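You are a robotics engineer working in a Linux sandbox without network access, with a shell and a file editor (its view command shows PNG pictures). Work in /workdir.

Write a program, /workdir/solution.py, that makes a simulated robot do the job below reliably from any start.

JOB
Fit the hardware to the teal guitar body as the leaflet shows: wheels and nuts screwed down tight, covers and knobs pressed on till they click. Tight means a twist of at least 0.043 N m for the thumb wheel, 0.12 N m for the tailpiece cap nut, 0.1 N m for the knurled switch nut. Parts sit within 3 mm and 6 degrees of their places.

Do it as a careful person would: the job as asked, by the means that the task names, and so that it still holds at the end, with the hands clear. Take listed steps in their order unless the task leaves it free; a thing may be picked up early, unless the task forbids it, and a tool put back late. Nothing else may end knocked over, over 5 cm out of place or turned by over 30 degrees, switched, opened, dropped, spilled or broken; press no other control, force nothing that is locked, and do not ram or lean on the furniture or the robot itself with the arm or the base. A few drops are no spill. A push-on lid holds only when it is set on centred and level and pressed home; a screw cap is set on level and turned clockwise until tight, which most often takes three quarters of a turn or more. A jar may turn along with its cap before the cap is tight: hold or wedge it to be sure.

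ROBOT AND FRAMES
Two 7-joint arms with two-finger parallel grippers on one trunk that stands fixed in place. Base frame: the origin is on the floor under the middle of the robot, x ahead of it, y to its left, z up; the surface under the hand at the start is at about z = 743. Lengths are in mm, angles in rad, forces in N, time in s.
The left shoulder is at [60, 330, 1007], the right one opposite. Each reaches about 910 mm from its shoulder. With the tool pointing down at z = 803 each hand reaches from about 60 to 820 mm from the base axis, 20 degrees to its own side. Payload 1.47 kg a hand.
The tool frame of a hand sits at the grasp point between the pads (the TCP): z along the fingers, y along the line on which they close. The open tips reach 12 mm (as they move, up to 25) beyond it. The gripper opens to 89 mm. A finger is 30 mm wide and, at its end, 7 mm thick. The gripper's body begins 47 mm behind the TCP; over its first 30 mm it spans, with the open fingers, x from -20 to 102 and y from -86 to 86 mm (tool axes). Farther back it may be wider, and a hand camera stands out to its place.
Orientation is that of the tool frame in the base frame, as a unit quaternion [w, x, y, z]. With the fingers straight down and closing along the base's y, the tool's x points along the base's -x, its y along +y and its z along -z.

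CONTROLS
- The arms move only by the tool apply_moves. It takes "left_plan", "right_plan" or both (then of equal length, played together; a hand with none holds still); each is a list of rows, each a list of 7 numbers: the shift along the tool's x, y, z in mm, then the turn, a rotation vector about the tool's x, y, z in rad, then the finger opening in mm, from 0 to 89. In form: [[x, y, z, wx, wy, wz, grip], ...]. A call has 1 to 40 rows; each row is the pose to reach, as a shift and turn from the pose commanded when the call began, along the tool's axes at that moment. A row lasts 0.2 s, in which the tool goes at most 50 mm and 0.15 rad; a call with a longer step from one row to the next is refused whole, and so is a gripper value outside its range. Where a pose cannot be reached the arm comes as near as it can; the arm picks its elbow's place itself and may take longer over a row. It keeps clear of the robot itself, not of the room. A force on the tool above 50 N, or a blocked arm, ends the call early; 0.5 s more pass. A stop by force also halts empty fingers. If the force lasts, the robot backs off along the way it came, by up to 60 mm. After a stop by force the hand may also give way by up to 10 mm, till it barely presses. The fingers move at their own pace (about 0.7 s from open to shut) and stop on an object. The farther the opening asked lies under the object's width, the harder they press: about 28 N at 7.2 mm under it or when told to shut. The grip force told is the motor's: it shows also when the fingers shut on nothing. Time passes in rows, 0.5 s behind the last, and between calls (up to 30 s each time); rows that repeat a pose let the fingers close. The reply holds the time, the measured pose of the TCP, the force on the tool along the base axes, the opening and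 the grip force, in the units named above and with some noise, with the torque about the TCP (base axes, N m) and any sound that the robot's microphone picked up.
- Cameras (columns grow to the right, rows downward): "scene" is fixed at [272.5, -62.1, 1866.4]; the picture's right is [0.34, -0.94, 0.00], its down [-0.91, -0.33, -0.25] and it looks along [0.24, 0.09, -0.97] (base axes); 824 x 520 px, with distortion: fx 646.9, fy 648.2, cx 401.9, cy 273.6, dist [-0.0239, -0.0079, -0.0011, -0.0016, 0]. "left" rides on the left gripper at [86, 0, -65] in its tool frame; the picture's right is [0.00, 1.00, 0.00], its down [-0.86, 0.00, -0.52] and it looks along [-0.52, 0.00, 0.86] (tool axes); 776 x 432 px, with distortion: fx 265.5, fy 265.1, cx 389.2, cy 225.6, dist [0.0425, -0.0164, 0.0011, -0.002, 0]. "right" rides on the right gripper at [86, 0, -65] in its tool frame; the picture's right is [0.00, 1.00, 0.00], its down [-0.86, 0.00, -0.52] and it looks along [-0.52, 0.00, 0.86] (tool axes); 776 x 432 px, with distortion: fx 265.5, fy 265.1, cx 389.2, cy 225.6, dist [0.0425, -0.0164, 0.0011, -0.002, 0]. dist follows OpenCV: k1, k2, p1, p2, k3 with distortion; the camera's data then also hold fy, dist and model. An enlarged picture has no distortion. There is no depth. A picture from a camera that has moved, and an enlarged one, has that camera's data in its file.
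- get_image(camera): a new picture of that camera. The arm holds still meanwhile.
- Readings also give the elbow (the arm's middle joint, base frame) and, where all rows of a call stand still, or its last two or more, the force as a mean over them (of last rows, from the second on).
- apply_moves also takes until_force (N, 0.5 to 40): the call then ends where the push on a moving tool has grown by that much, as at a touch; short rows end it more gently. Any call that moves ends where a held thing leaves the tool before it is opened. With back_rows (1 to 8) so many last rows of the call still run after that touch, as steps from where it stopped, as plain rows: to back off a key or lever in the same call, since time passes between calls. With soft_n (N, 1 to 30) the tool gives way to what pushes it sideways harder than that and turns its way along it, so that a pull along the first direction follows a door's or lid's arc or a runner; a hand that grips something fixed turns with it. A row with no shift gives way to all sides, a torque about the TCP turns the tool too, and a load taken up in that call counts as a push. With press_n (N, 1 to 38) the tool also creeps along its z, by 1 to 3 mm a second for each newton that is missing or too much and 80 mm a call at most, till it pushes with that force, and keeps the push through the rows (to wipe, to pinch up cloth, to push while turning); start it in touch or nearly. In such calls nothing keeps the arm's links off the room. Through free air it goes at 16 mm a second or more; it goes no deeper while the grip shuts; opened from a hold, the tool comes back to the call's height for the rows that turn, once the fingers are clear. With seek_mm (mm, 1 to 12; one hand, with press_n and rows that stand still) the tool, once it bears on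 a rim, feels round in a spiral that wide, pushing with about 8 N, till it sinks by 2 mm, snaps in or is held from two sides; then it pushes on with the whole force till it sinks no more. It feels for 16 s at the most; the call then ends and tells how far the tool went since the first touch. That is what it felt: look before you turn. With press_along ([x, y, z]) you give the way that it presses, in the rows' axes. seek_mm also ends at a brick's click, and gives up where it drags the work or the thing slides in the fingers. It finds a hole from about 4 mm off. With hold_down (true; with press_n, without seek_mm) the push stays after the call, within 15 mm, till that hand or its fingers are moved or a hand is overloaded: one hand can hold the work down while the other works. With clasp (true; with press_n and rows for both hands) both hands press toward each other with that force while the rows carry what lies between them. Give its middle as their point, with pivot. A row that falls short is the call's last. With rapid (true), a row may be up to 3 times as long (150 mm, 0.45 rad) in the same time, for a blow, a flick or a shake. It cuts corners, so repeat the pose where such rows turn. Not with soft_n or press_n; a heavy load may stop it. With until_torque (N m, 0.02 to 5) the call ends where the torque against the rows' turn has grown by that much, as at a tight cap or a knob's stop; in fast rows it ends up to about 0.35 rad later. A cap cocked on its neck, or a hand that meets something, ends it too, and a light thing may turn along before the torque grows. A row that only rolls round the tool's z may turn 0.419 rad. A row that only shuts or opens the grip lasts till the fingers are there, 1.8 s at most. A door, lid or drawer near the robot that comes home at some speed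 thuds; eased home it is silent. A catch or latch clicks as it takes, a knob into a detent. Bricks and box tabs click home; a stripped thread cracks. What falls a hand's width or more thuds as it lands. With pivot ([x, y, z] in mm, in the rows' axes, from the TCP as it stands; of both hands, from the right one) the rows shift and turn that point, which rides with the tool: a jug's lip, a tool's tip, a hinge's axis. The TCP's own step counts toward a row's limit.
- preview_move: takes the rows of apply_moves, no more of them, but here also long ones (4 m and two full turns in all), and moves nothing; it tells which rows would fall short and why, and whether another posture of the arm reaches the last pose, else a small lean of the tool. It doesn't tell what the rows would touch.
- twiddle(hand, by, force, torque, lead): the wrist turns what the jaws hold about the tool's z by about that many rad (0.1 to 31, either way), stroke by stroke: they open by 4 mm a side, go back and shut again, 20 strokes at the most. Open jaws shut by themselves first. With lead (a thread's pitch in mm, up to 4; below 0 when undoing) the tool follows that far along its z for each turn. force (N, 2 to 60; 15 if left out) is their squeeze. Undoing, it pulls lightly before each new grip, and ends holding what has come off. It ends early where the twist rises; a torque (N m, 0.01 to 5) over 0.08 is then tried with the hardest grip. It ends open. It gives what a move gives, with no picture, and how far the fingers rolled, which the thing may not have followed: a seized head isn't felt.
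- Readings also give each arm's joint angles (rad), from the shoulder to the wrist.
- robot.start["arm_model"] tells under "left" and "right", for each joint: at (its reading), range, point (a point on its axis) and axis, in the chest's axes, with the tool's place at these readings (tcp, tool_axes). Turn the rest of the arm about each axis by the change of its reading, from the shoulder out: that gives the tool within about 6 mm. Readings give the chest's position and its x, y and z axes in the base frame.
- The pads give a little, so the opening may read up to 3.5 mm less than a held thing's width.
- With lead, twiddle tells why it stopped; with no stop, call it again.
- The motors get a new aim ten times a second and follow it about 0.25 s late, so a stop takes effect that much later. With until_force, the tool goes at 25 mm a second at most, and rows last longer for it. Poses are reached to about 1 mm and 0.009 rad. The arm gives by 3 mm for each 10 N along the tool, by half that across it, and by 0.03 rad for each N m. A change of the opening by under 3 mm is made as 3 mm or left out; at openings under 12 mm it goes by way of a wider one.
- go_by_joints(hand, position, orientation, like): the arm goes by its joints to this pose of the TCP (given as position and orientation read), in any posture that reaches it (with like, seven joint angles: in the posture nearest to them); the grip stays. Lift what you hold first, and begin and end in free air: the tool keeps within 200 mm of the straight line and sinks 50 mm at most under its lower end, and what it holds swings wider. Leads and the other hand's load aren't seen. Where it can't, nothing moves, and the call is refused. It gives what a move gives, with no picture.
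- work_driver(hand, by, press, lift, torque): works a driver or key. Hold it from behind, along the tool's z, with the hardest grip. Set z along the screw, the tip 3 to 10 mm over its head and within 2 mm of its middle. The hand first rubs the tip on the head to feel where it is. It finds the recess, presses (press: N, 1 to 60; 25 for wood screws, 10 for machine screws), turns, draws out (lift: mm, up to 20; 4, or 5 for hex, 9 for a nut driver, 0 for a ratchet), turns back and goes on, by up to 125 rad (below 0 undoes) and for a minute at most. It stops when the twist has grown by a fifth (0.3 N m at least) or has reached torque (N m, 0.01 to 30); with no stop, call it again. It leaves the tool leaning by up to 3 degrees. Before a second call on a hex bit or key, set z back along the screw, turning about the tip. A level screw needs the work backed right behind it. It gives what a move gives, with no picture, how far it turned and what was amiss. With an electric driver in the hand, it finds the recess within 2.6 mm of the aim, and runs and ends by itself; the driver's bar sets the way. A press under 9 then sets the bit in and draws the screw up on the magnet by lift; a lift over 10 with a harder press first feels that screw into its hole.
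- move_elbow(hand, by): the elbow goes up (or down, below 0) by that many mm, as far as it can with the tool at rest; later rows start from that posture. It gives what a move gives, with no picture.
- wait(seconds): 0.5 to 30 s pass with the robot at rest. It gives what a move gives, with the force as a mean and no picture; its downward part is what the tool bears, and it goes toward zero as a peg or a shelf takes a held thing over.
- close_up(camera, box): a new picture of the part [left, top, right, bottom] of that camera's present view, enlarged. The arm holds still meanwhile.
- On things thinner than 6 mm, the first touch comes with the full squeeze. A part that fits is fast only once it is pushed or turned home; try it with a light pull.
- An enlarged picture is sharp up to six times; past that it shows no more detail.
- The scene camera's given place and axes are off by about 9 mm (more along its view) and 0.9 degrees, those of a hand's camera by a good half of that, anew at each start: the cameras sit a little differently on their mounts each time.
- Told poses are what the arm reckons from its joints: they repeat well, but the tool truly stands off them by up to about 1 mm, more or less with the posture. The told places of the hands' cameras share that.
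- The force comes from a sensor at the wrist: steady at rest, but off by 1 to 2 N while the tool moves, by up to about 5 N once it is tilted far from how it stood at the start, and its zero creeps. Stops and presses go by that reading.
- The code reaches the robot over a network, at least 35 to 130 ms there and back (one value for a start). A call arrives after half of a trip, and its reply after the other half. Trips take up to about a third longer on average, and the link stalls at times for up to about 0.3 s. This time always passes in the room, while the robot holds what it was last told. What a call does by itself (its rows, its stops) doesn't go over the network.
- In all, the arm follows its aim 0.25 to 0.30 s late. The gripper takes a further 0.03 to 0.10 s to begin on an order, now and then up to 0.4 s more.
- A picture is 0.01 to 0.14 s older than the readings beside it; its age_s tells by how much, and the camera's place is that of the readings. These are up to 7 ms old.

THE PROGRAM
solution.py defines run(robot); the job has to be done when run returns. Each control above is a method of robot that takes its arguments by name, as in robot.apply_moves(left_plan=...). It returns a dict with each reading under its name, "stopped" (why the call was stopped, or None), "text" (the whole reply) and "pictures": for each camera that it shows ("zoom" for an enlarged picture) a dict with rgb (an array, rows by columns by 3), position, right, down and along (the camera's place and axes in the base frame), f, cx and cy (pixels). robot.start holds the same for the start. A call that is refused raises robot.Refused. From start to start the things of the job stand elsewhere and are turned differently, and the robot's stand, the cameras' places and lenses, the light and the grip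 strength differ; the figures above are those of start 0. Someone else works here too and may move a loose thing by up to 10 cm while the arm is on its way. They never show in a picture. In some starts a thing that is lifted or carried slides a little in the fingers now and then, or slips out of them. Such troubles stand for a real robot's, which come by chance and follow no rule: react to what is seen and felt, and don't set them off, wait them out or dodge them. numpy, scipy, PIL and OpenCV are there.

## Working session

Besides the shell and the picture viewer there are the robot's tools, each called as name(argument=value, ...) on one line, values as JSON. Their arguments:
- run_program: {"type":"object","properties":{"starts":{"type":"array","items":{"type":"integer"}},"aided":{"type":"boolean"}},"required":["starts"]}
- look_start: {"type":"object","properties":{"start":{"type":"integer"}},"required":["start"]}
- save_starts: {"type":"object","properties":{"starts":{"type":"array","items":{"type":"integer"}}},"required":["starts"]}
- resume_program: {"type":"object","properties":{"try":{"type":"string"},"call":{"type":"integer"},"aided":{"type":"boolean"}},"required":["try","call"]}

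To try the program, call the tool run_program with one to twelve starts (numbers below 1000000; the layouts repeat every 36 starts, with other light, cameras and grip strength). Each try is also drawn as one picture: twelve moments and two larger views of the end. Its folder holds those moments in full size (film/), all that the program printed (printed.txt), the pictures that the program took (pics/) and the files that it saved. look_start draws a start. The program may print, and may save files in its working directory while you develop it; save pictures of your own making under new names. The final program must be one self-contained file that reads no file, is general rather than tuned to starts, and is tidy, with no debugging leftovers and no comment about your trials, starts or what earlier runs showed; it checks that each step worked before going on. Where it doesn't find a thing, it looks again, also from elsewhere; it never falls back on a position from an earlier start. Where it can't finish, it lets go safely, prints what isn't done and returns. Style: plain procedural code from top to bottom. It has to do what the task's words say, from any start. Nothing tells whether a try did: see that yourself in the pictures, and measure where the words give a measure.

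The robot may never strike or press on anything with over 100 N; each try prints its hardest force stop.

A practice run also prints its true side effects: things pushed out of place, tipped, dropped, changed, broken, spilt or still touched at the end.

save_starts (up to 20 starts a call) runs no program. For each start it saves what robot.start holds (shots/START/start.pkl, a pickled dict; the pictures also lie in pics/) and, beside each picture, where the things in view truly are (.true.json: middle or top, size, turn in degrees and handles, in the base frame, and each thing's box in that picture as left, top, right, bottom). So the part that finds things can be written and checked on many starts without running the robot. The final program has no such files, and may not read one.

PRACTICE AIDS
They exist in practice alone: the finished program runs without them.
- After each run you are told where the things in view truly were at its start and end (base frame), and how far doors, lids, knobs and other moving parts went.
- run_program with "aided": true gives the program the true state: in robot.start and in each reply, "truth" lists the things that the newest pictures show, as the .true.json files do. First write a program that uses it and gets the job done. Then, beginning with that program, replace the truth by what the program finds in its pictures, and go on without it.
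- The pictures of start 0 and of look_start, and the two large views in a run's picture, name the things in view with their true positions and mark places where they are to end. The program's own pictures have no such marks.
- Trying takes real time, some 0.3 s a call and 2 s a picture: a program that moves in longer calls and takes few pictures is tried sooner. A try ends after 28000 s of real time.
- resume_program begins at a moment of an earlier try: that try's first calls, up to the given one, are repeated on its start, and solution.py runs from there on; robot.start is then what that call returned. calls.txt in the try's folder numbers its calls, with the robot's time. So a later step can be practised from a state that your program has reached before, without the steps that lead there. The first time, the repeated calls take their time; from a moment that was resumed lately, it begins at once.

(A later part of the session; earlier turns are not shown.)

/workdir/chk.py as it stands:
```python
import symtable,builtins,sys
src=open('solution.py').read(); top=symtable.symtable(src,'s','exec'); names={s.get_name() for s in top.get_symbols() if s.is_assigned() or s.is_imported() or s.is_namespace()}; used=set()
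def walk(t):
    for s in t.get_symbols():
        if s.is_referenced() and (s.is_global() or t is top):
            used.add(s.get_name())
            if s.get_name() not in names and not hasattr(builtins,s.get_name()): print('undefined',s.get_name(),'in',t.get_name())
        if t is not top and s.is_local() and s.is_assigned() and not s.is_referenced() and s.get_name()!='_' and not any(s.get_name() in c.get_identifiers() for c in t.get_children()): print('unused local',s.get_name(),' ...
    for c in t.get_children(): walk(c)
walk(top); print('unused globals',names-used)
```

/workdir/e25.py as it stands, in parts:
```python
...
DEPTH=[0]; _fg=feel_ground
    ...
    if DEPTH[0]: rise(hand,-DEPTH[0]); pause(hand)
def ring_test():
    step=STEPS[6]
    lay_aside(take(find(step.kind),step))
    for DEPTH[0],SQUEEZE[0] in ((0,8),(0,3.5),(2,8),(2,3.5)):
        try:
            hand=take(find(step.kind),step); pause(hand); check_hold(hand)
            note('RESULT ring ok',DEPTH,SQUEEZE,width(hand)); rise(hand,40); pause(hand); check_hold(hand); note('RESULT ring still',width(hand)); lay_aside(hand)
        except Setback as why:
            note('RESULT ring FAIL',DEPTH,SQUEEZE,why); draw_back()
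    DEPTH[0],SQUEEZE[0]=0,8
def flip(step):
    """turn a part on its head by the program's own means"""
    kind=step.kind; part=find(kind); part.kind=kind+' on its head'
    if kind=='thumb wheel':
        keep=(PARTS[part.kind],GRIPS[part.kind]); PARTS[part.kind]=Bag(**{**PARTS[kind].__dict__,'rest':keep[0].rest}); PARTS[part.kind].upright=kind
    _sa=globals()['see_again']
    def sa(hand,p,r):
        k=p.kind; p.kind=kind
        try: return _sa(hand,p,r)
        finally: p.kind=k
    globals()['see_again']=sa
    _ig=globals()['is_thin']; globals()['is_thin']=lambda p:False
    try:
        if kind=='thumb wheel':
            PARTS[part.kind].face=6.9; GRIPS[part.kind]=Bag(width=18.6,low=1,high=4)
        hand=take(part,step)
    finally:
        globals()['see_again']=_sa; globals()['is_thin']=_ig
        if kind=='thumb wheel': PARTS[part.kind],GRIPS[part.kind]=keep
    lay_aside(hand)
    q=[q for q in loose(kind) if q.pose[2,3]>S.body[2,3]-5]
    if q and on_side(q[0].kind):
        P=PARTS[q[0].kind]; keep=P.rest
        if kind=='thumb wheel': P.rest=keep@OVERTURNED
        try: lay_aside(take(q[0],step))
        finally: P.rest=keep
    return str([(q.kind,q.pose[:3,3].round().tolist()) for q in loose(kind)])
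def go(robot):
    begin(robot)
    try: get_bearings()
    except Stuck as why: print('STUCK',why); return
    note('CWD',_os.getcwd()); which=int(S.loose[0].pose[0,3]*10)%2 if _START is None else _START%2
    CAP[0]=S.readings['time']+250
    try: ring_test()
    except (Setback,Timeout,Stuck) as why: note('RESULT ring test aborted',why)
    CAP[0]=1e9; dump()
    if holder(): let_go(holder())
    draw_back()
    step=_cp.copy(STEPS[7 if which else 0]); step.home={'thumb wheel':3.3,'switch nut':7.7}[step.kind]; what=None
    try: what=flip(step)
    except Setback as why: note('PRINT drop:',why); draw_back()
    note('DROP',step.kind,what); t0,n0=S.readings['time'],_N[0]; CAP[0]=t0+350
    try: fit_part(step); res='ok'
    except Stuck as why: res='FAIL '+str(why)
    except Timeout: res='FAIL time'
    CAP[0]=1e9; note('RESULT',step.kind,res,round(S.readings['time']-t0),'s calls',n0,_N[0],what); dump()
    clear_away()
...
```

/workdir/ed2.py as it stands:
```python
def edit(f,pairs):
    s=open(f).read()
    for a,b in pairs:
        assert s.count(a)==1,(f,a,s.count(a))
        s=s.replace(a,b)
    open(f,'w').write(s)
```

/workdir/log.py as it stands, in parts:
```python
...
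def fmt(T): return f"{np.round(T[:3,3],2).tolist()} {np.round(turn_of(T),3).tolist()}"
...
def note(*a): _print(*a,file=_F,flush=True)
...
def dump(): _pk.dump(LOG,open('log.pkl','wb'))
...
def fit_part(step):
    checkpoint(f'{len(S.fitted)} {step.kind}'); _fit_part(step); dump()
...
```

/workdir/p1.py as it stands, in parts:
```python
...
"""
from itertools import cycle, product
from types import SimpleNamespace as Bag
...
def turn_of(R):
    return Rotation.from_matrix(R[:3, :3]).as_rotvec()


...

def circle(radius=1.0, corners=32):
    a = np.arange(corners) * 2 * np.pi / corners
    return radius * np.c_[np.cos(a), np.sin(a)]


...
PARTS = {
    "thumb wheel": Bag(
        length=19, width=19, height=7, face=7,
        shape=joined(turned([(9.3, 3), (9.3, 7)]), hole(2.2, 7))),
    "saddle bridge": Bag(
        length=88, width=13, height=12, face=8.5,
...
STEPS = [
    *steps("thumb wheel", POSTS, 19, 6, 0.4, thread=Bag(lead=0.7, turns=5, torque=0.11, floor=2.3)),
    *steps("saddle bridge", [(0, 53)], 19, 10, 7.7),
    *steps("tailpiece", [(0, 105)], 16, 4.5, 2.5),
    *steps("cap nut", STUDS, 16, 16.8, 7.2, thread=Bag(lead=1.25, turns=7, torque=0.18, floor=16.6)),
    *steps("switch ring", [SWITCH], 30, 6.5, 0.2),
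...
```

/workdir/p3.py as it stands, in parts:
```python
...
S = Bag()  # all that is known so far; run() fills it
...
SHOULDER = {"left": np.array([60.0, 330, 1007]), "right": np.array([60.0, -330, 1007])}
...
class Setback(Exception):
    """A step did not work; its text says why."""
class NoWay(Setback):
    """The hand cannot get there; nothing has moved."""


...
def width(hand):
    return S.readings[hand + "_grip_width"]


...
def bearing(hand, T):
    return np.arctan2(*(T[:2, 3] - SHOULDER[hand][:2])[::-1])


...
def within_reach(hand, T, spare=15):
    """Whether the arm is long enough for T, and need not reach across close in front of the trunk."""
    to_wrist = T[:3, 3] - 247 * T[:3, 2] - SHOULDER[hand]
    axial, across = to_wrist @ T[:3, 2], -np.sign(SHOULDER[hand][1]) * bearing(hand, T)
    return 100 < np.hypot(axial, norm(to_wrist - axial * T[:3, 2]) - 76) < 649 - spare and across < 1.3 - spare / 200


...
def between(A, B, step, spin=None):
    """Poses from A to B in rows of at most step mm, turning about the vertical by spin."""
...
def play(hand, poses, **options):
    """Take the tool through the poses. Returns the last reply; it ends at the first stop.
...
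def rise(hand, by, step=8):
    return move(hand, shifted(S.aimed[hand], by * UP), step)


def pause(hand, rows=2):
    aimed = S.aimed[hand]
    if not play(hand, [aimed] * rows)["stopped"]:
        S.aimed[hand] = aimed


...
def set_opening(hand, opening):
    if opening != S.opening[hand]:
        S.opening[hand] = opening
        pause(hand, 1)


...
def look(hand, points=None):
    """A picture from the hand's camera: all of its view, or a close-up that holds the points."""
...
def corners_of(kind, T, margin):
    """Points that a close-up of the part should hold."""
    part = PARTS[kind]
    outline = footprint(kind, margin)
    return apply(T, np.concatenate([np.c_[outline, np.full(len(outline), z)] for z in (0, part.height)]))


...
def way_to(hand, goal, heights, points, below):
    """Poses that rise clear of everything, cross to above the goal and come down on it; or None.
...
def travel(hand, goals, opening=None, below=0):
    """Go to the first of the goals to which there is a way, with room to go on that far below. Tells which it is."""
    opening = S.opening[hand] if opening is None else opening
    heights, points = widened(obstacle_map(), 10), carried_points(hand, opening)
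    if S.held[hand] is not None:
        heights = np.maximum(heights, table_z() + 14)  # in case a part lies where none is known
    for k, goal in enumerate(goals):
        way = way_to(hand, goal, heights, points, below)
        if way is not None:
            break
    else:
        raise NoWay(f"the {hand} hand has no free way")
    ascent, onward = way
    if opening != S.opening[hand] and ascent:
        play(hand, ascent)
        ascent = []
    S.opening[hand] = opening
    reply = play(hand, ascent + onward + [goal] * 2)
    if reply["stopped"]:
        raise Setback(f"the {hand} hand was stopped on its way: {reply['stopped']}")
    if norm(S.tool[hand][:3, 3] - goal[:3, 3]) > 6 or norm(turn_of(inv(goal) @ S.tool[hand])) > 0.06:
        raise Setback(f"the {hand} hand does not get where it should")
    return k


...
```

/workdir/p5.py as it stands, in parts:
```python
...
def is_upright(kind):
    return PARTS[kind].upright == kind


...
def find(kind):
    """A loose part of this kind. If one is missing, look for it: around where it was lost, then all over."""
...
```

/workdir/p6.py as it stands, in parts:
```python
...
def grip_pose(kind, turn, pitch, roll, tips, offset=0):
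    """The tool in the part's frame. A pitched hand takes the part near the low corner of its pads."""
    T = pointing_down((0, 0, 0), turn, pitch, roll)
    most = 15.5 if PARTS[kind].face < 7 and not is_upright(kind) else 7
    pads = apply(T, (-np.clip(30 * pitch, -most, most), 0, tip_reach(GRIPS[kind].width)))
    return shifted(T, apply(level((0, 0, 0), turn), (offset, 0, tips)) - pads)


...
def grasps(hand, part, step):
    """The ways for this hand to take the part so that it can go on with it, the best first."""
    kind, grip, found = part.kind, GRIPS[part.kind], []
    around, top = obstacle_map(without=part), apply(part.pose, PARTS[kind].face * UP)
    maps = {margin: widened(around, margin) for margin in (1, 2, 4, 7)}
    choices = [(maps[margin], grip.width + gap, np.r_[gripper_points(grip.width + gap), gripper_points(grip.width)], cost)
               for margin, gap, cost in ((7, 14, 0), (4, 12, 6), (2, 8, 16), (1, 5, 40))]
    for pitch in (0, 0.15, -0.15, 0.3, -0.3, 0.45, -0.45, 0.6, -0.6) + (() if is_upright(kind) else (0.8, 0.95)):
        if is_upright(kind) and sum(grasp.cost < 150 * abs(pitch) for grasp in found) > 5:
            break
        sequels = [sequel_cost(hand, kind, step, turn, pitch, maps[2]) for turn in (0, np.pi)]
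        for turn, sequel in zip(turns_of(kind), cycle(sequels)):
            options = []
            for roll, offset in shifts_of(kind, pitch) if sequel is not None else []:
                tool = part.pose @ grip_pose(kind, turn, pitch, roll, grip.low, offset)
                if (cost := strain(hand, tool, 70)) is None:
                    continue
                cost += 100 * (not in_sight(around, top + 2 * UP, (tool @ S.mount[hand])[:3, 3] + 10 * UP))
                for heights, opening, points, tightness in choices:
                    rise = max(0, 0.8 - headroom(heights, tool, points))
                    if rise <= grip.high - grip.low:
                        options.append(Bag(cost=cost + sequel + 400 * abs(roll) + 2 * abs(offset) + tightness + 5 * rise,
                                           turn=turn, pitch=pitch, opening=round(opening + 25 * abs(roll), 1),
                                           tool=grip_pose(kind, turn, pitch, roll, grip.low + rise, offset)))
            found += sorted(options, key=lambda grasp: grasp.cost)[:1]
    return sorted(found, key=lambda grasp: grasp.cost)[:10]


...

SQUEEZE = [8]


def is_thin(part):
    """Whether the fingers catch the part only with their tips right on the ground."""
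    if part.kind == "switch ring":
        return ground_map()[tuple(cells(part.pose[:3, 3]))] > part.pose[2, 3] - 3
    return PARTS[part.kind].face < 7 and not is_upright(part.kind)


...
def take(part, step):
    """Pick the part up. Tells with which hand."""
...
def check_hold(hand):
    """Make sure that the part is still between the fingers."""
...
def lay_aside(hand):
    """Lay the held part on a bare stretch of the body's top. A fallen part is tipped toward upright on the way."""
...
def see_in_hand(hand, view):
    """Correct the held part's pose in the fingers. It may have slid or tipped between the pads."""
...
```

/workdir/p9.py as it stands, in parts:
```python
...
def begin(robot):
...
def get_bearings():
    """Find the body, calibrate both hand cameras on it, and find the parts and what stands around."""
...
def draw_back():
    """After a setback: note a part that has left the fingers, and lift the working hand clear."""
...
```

```bash
cd /workdir; python - <<'E'
import ed2
ed2.edit('p3.py',[
('''    axial, across = to_wrist @ T[:3, 2], -np.sign(SHOULDER[hand][1]) * bearing(hand, T)
''','''    axial, across = to_wrist @ T[:3, 2], -np.sign(SHOULDER[hand][1]) * np.arctan2(to_wrist[1], to_wrist[0])
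'''),
('''    for k, goal in enumerate(goals):
        way = way_to(hand, goal, heights, points, below)
        if way is not None:
            break
    else:
        raise NoWay(f"the {hand} hand has no free way")
    ascent, onward = way
    if opening != S.opening[hand] and ascent:
        play(hand, ascent)
        ascent = []
    S.opening[hand] = opening
    reply = play(hand, ascent + onward + [goal] * 2)
    if reply["stopped"]:
        raise Setback(f"the {hand} hand was stopped on its way: {reply['stopped']}")
    if norm(S.tool[hand][:3, 3] - goal[:3, 3]) > 6 or norm(turn_of(inv(goal) @ S.tool[hand])) > 0.06:
        raise Setback(f"the {hand} hand does not get where it should")
    return k
''','''    ways = ((k, way_to(hand, goal, heights, points, below)) for k, goal in enumerate(goals))
    for k, (ascent, onward) in islice(((k, way) for k, way in ways if way is not None), 2):
        path = [ascent[-1] if ascent else S.aimed[hand]] + onward
        if opening != S.opening[hand] and ascent:
            play(hand, ascent)
            ascent = []
        S.opening[hand] = opening
        reply = play(hand, ascent + onward + [goals[k]] * 2)
        if reply["stopped"]:
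            raise Setback(f"the {hand} hand was stopped on its way: {reply['stopped']}")
        if distance(S.tool[hand], goals[k]) < 9:
            return k
        back = path[np.argmin([distance(S.tool[hand], T) for T in path])::-1]  # it fell short: back the way it came
        play(hand, between(S.aimed[hand], back[0], 20) + back[1:])
    raise NoWay(f"the {hand} hand has no free way")
'''),
('''    """The hand cannot get there; nothing has moved."""''','''    """The hand cannot get there, and stays clear of everything."""'''),
])
ed2.edit('p1.py',[('from itertools import cycle, product','from itertools import cycle, islice, product'),
('''def circle(radius''','''def distance(A, B):
    """Distance between two poses, with their turn counted at a hand's length."""
    return norm(A[:3, 3] - B[:3, 3]) + 100 * norm(turn_of(inv(A) @ B))


def circle(radius''')])
ed2.edit('p6.py',[
('most = 15.5 if PARTS[kind].face < 7 and not is_upright(kind) else 7','most = 15.5 if PARTS[kind].face < (2 if is_upright(kind) else 7) else 7'),
('''    for pitch in (0, 0.15, -0.15, 0.3, -0.3, 0.45, -0.45, 0.6, -0.6) + (() if is_upright(kind) else (0.8, 0.95)):
''','''    pitches = (0, 0.15, -0.15, 0.3, -0.3, 0.45, -0.45, 0.6, -0.6) + (() if is_upright(kind) else (0.8, 0.95))
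    for pitch in RING_PITCHES if is_upright(kind) and is_thin(part) else pitches:
'''),
('SQUEEZE = [8]\n','SQUEEZE = [8]\nRING_PITCHES = [0.6, -0.6]\n'),
])
s=open('e25.py').read()
a=s.index('def ring_test'); b=s.index('def flip')
s=s[:a]+'''def ring_test():
    step=STEPS[6]; hand=take(find(step.kind),step); lay_aside(hand)
    V=[(0.6,0,8),(0.8,0,8),(0.6,1.5,5),(0.8,1.5,5),(0.45,0,5),(0.7,0,4.5)]
    for pitch,DEPTH[0],SQUEEZE[0] in V[_START%6:]+V[:_START%6]:
        RING_PITCHES[:]=[pitch,-pitch]
        try:
            hand=take(find(step.kind),step); w=width(hand); set_opening(hand,25.1); pause(hand); check_hold(hand)
            rise(hand,40); pause(hand); check_hold(hand); see_in_hand(hand,look(hand,corners_of(step.kind,S.tool[hand]@S.in_hand[hand],6)))
            note('RESULT ring ok',pitch,DEPTH,SQUEEZE,w,width(hand),fmt(S.tool[hand]@S.in_hand[hand]),round(S.last_share,2)); lay_aside(hand)
        except Setback as why:
            note('RESULT ring FAIL',pitch,DEPTH,SQUEEZE,why); draw_back()
    RING_PITCHES[:]=[0.6,-0.6,0.8]; DEPTH[0],SQUEEZE[0]=0,8
'''+s[b:]
a=s.index('def go(robot)')
s=s[:a]+'''def go(robot):
    begin(robot)
    try: get_bearings()
    except Stuck as why: print('STUCK',why); return
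    CAP[0]=S.readings['time']+280
    try: ring_test()
    except (Setback,Timeout,Stuck) as why: note('RESULT ring test aborted',why)
    CAP[0]=S.readings['time']+80
    try: fit_part(STEPS[6]); note('RESULT ring fitted')
    except (Timeout,Stuck) as why: note('RESULT ring not fitted',why)
    CAP[0]=1e9; dump()
def print(*a): note('PRINT',*a)
'''
open('e26.py','w').write(s)
E
./mk log.py e26.py && python chk.py | grep undefined
```

```text
(no output)
```

run_program(starts=[38,48,49,40], aided=true)

```text
start 38: the program ran to its end; ended at 302 s after 262 calls; force stops 0; side effects: none; picture: runs/038_start38/film.png
truly, at the start (base frame, mm): saddle bridge middle [544.0, 213.0, 746.0], turned 1.0 degrees; tailpiece middle [671.0, 61.0, 746.0], turned 1.0 degrees; switch ring middle [458.0, 250.0, 756.0], turned -91.0 degrees; soapbar pickup middle [304.0, -396.0, 751.0], turned -82.0 degrees; soapbar pickup middle [425.0, -379.0, 751.0], turned -85.0 degrees; knurled switch nut middle [457.0, 200.0, 756.0], turned -91.0 degrees; soapbar cover middle [737.0, 158.0, 747.0], turned -15.0 degrees; thumb wheel middle [459.0, 150.0, 743.0], turned 143.0 degrees; tailpiece cap nut middle [305.0, 239.0, 747.0], turned -106.0 degrees; soapbar cover middle [610.0, -383.0, 747.0], turned -73.0 degrees; thumb wheel middle [304.0, 320.0, 743.0], turned -26.0 degrees; tailpiece cap nut middle [526.0, 369.0, 747.0], turned 137.0 degrees; gold knob middle [354.0, 309.0, 747.0], turned 84.0 degrees; black knob middle [556.0, 318.0, 747.0], turned -167.0 degrees; gold knob middle [265.0, 192.0, 747.0], turned 171.0 degrees; black knob middle [312.0, 199.0, 747.0], turned -9.0 degrees
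truly, at the end (base frame, mm): saddle bridge middle [544.0, 213.0, 746.0], turned 1.0 degrees; tailpiece middle [671.0, 61.0, 746.0], turned 1.0 degrees; switch ring middle [461.0, 249.0, 757.0], turned -101.0 degrees; soapbar pickup middle [304.0, -396.0, 751.0], turned -82.0 degrees; soapbar pickup middle [425.0, -379.0, 751.0], turned -85.0 degrees; knurled switch nut middle [457.0, 200.0, 756.0], turned -91.0 degrees; soapbar cover middle [737.0, 158.0, 747.0], turned -15.0 degrees; thumb wheel middle [459.0, 150.0, 743.0], turned 143.0 degrees; tailpiece cap nut middle [305.0, 239.0, 747.0], turned -106.0 degrees; soapbar cover middle [610.0, -383.0, 747.0], turned -73.0 degrees; thumb wheel middle [304.0, 320.0, 743.0], turned -26.0 degrees; tailpiece cap nut middle [526.0, 369.0, 747.0], turned 137.0 degrees; gold knob middle [354.0, 309.0, 747.0], turned 84.0 degrees; black knob middle [556.0, 318.0, 747.0], turned -167.0 degrees; gold knob middle [265.0, 192.0, 747.0], turned 171.0 degrees; black knob middle [312.0, 199.0, 747.0], turned -9.0 degrees

start 48: the program ran to its end; ended at 423 s after 352 calls; force stops 0; side effects: none; picture: runs/038_start48/film.png
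truly, at the start (base frame, mm): saddle bridge middle [684.0, 314.0, 746.0], turned -73.0 degrees; tailpiece middle [584.0, 226.0, 746.0], turned 6.0 degrees; switch ring middle [498.0, 251.0, 756.0], turned -88.0 degrees; soapbar pickup middle [295.0, -377.0, 751.0], turned -86.0 degrees; soapbar pickup middle [405.0, -377.0, 751.0], turned -88.0 degrees; knurled switch nut middle [499.0, 201.0, 756.0], turned -88.0 degrees; soapbar cover middle [708.0, 162.0, 747.0], turned -119.0 degrees; thumb wheel middle [359.0, 182.0, 743.0], turned 94.0 degrees; tailpiece cap nut middle [645.0, -50.0, 747.0], turned 33.0 degrees; soapbar cover middle [608.0, -383.0, 747.0], turned -57.0 degrees; thumb wheel middle [505.0, 141.0, 743.0], turned 53.0 degrees; tailpiece cap nut middle [328.0, 145.0, 747.0], turned 93.0 degrees; gold knob middle [348.0, 237.0, 747.0], turned -169.0 degrees; black knob middle [280.0, 239.0, 747.0], turned 116.0 degrees; gold knob middle [384.0, 345.0, 747.0], turned 152.0 degrees; black knob middle [316.0, 186.0, 747.0], turned 86.0 degrees
truly, at the end (base frame, mm): saddle bridge middle [684.0, 314.0, 746.0], turned -73.0 degrees; tailpiece middle [584.0, 226.0, 746.0], turned 6.0 degrees; switch ring middle [522.0, -214.0, 786.0], turned -123.0 degrees; soapbar pickup middle [295.0, -377.0, 751.0], turned -86.0 degrees; soapbar pickup middle [405.0, -377.0, 751.0], turned -88.0 degrees; knurled switch nut middle [499.0, 201.0, 756.0], turned -88.0 degrees; soapbar cover middle [708.0, 162.0, 747.0], turned -119.0 degrees; thumb wheel middle [359.0, 182.0, 743.0], turned 94.0 degrees; tailpiece cap nut middle [645.0, -50.0, 747.0], turned 33.0 degrees; soapbar cover middle [608.0, -383.0, 747.0], turned -57.0 degrees; thumb wheel middle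 [505.0, 141.0, 743.0], turned 53.0 degrees; tailpiece cap nut middle [328.0, 145.0, 747.0], turned 93.0 degrees; gold knob middle [348.0, 237.0, 747.0], turned -169.0 degrees; black knob middle [280.0, 239.0, 747.0], turned 116.0 degrees; gold knob middle [384.0, 345.0, 747.0], turned 152.0 degrees; black knob middle [316.0, 186.0, 747.0], turned 86.0 degrees

start 49: the program ran to its end; ended at 444 s after 359 calls; force stops 0; side effects: none; picture: runs/038_start49/film.png
truly, at the start (base frame, mm): saddle bridge middle [643.0, 415.0, 746.0], turned 8.0 degrees; tailpiece middle [541.0, 469.0, 746.0], turned -117.0 degrees; switch ring middle [581.0, 339.0, 756.0], turned -89.0 degrees; soapbar pickup middle [410.0, -274.0, 751.0], turned -91.0 degrees; soapbar pickup middle [522.0, -295.0, 751.0], turned 131.0 degrees; knurled switch nut middle [582.0, 289.0, 756.0], turned -89.0 degrees; soapbar cover middle [823.0, 311.0, 747.0], turned -35.0 degrees; thumb wheel middle [366.0, 308.0, 743.0], turned 93.0 degrees; tailpiece cap nut middle [539.0, 242.0, 749.0], turned -91.0 degrees; soapbar cover middle [706.0, -272.0, 747.0], turned 112.0 degrees; thumb wheel middle [644.0, 296.0, 743.0], turned -2.0 degrees; tailpiece cap nut middle [434.0, 395.0, 747.0], turned 46.0 degrees; gold knob middle [348.0, 205.0, 747.0], turned 71.0 degrees; black knob middle [357.0, 388.0, 747.0], turned -31.0 degrees; gold knob middle [801.0, 393.0, 747.0], turned -87.0 degrees; black knob middle [721.0, 329.0, 747.0], turned -136.0 degrees
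truly, at the end (base frame, mm): saddle bridge middle [643.0, 415.0, 746.0], turned 8.0 degrees; tailpiece middle [541.0, 469.0, 746.0], turned -117.0 degrees; switch ring middle [622.0, -114.0, 786.0], turned -163.0 degrees; soapbar pickup middle [410.0, -274.0, 751.0], turned -91.0 degrees; soapbar pickup middle [522.0, -295.0, 751.0], turned 131.0 degrees; knurled switch nut middle [582.0, 289.0, 756.0], turned -89.0 degrees; soapbar cover middle [823.0, 311.0, 747.0], turned -35.0 degrees; thumb wheel middle [366.0, 308.0, 743.0], turned 93.0 degrees; tailpiece cap nut middle [539.0, 242.0, 749.0], turned -91.0 degrees; soapbar cover middle [706.0, -272.0, 747.0], turned 112.0 degrees; thumb wheel middle [644.0, 296.0, 743.0], turned -2.0 degrees; tailpiece cap nut middle [434.0, 395.0, 747.0], turned 46.0 degrees; gold knob middle [348.0, 205.0, 747.0], turned 71.0 degrees; black knob middle [357.0, 388.0, 747.0], turned -31.0 degrees; gold knob middle [801.0, 393.0, 747.0], turned -87.0 degrees; black knob middle [721.0, 329.0, 747.0], turned -136.0 degrees

start 40: the program ran to its end; ended at 455 s after 405 calls; force stops 0; side effects: none; picture: runs/038_start40/film.png
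truly, at the start (base frame, mm): saddle bridge middle [729.0, 242.0, 746.0], turned -158.0 degrees; tailpiece middle [446.0, 340.0, 746.0], turned 93.0 degrees; switch ring middle [571.0, 237.0, 756.0], turned -90.0 degrees; soapbar pickup middle [388.0, -395.0, 751.0], turned 126.0 degrees; soapbar pickup middle [543.0, -378.0, 751.0], turned -98.0 degrees; knurled switch nut middle [571.0, 187.0, 756.0], turned -90.0 degrees; soapbar cover middle [645.0, 373.0, 747.0], turned 1.0 degrees; thumb wheel middle [508.0, 143.0, 743.0], turned -97.0 degrees; tailpiece cap nut middle [439.0, 188.0, 747.0], turned -117.0 degrees; soapbar cover middle [673.0, -394.0, 747.0], turned -58.0 degrees; thumb wheel middle [677.0, 197.0, 743.0], turned -143.0 degrees; tailpiece cap nut middle [441.0, 381.0, 747.0], turned 47.0 degrees; gold knob middle [438.0, 291.0, 747.0], turned 130.0 degrees; black knob middle [347.0, -41.0, 747.0], turned 18.0 degrees; gold knob middle [393.0, 217.0, 747.0], turned 144.0 degrees; black knob middle [373.0, 285.0, 747.0], turned -150.0 degrees
truly, at the end (base frame, mm): saddle bridge middle [729.0, 242.0, 746.0], turned -158.0 degrees; tailpiece middle [446.0, 340.0, 746.0], turned 93.0 degrees; switch ring middle [658.0, -3.0, 786.0], turned -174.0 degrees; soapbar pickup middle [543.0, -378.0, 751.0], turned -98.0 degrees; knurled switch nut middle [571.0, 187.0, 756.0], turned -90.0 degrees; soapbar cover middle [645.0, 373.0, 747.0], turned 1.0 degrees; thumb wheel middle [508.0, 143.0, 743.0], turned -97.0 degrees; tailpiece cap nut middle [439.0, 188.0, 747.0], turned -117.0 degrees; soapbar cover middle [673.0, -394.0, 747.0], turned -58.0 degrees; thumb wheel middle [677.0, 197.0, 743.0], turned -143.0 degrees; tailpiece cap nut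 middle [441.0, 381.0, 747.0], turned 47.0 degrees; gold knob middle [438.0, 291.0, 747.0], turned 130.0 degrees; black knob middle [347.0, -41.0, 747.0], turned 18.0 degrees; gold knob middle [393.0, 217.0, 747.0], turned 144.0 degrees; black knob middle [373.0, 285.0, 747.0], turned -150.0 degrees; guitar body middle [540.0, -101.0, 780.0], turned -90.0 degrees
```

```bash
cd /workdir; for s in 38 48 49 40; do echo == $s; grep -E "^(RESULT|PRINT|Traceback)" runs/038_start$s/trace.txt | cut -c1-130; done
```

```text
== 38
RESULT ring test aborted the fingers shut to 24.4 mm, which is not the switch ring
PRINT the switch ring is not where it was
RESULT ring not fitted 
== 48
RESULT ring FAIL 0.6 [0] [8] the fingers shut to 24.8 mm, which is not the switch ring
RESULT ring ok 0.8 [0] [8] 30.2 30.2 [539.63, -7.97, 844.52] [-0.018, -0.004, -2.881] 1.0
RESULT ring ok 0.6 [1.5] [5] 30.2 30.2 [541.04, -4.38, 843.0] [-0.022, -0.002, -3.138] 0.97
RESULT ring FAIL 0.8 [1.5] [5] the fingers shut to 28.1 mm, which is not the switch ring
RESULT ring FAIL 0.45 [0] [5] the switch ring is not where it was
RESULT ring FAIL 0.7 [0] [4.5] the fingers shut to 28.8 mm, which is not the switch ring
PRINT the fingers shut to 24.8 mm, which is not the switch ring
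RESULT ring fitted
== 49
RESULT ring ok 0.8 [0] [8] 30.4 30.4 [640.84, 94.53, 843.87] [-0.008, -0.001, -2.357] 1.0
RESULT ring FAIL 0.6 [1.5] [5] the fingers shut to 28.4 mm, which is not the switch ring
RESULT ring ok 0.8 [1.5] [5] 30.4 30.4 [582.28, 156.13, 842.23] [0.001, -0.005, -2.099] 1.0
RESULT ring FAIL 0.45 [0] [5] the fingers shut to 28.4 mm, which is not the switch ring
RESULT ring FAIL 0.7 [0] [4.5] the switch ring is not where it was
RESULT ring FAIL 0.6 [0] [8] the fingers shut to 25.6 mm, which is not the switch ring
PRINT the fingers shut to 24.4 mm, which is not the switch ring
RESULT ring fitted
== 40
RESULT ring FAIL 0.45 [0] [5] the fingers shut to 28.4 mm, which is not the switch ring
RESULT ring FAIL 0.7 [0] [4.5] the fingers shut to 28.4 mm, which is not the switch ring
RESULT ring FAIL 0.6 [0] [8] the switch ring is not where it was
RESULT ring ok 0.8 [0] [8] 30.4 30.4 [679.13, -13.15, 843.81] [0.0, 0.0, 3.142] 1.0
RESULT ring FAIL 0.6 [1.5] [5] the fingers shut to 28.1 mm, which is not the switch ring
RESULT ring FAIL 0.8 [1.5] [5] the fingers shut to 27.6 mm, which is not the switch ring
PRINT the switch ring is not where it was
PRINT the fingers shut to 25.6 mm, which is not the switch ring
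PRINT the switch ring is not where it was
RESULT ring not fitted 
```

```bash
cd /workdir; grep -n -m1 "approach switch ring" runs/038_start38/trace.txt; n=$(grep -B1 -m1 "approach switch ring" runs/038_start38/trace.txt | head -1 | cut -d' ' -f1); ./tr 038_start38 $n $((n+22)) 150; echo; grep -B7 -m1 "not where it was" runs/038_start49/trace.txt | cut -c1-170;  grep -B7 -m1 "not where it was" runs/038_start40/trace.txt | cut -c1-170
```

```text
44:   > approach switch ring right cost 3 pitch 0 opening 47.1 [458.06, 250.06, 755.56] [0.001, 0.001, 0.0]
172 202.5 r travel [458.0,250.5,823.1] F [0.4,-0.3,0.2] w 56.4 
   > approach switch ring right cost 3 pitch 0 opening 47.1 [458.06,250.06,755.56] [0.001,0.001,0.0]
   > see_again switch ring change 1.56 clear 0.99 [459.44,249.62,756.02] [-0.001,0.0,-0.0]
174 204.4 r settle_on [459.0,249.3,786.8] F [0.3,-0.6,0.5] w 46.8 
   > see_again switch ring change 0.81 clear 0.99 [459.03,249.68,756.69] [-0.002,0.001,-0.0]
176 205.6 r settle_on [459.3,249.3,785.0] F [0.0,-0.7,0.5] w 46.3 
177 206.9 r lower [459.3,249.7,779.0] F [0.5,-0.2,0.4] w 46.3 
178 207.9 r pause [458.5,249.8,779.1] F [0.5,-0.3,0.0] w 24.4 
179 208.9 r pause [458.5,249.9,779.3] F [0.4,-0.3,-0.1] w 24.4 
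180 210.0 r pause [459.4,249.5,779.4] F [0.2,-0.5,0.5] w 46.3 
RESULT ring test aborted the fingers shut to 24.4 mm,which is not the switch ring
CHECKPOINT 0 switch ring 180
181 211.1 r travel [459.3,249.4,790.9] F [0.3,-0.7,-0.2] w 46.3 
182 212.6 r travel [458.7,250.2,822.5] F [0.4,-0.7,0.2] w 56.7 
   > approach switch ring right cost 0 pitch 0 opening 47.1 [459.03,249.68,756.69] [-0.002,0.001,-0.0]
PRINT the switch ring is not where it was
184 217.9 r travel [430.8,-330.1,1270.0] F [0.3,-0.4,0.3] w 56.7 
185 220.7 l travel [458.9,249.6,959.7] F [0.3,-0.1,0.3] w 88.9 

264 311.8 apply_m r pause<take<ring_test [586.9, 154.1, 815.0] F [1.0, -0.3, 4.1] M [0.02, 0.11, 0.05] w 28.4 hd -2.36 j3/7 -0.531 -0.55 gap 132 
265 312.9 apply_m r pause<set_opening<take<ring_test [586.0, 154.0, 812.2] F [0.6, -0.7, 1.3] M [-0.01, 0.11, 0.06] w 47.2 hd -2.36 j3/7 -0.534 -0.538 gap 132 
RESULT ring FAIL 0.45 [0] [5] the fingers shut to 28.4 mm, which is not the switch ring
266 314.1 apply_m r rise<draw_back<ring_test [586.1, 153.8, 822.9] F [0.6, 0.0, 0.3] M [-0.01, 0.07, 0.04] w 47.2 hd -2.36 j3/7 -0.548 -0.525 gap 132 
267 316.4 apply_m r travel<approach<take<ring_test [583.3, 149.5, 857.1] F [0.6, 0.5, -0.4] M [-0.04, 0.04, 0.04] w 57.2 hd -2.09 j3/7 -0.134 -1.281 gap 132 
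   > approach switch ring right cost 112 pitch 0.7 opening 47.1 [585.05, 153.13, 785.47] [-0.0, 0.0, 0.0]
268 close_up right look<see_again<take<ring_test
RESULT ring FAIL 0.7 [0] [4.5] the switch ring is not where it was
RESULT ring FAIL 0.7 [0] [4.5] the fingers shut to 28.4 mm, which is not the switch ring
238 250.5 apply_m r rise<draw_back<ring_test [635.5, -1.9, 823.7] F [0.6, 0.2, -0.6] M [-0.03, 0.01, -0.05] w 47.2 hd 2.88 j3/7 -0.782 1.251 gap 37 
239 255.6 apply_m r travel<swing_elbow<use<approach [490.7, -165.8, 1019.5] F [0.0, -0.4, -0.1] M [0.07, 0.0, -0.01] w 47.2 hd -2.77 j3/7 -0.122 -0.002 gap 37 
240 256.7 go_by_j r swing_elbow<use<approach<take [490.5, -164.8, 1019.7] F [0.1, -0.3, -0.2] M [0.06, 0.02, -0.01] w 47.2 hd -2.77 j3/7 -0.12 0.0 gap 37 
241 260.9 apply_m r travel<approach<take<ring_test [639.4, -4.4, 856.8] F [-0.1, 0.2, -0.4] M [-0.01, -0.04, -0.03] w 57.2 hd -2.88 j3/7 0.086 0.965 gap 37 
   > approach switch ring right cost 95 pitch 0.6 opening 47.1 [639.94, -2.91, 785.81] [0.0, 0.0, 0.0]
242 close_up right look<see_again<take<ring_test
RESULT ring FAIL 0.6 [0] [8] the switch ring is not where it was
```

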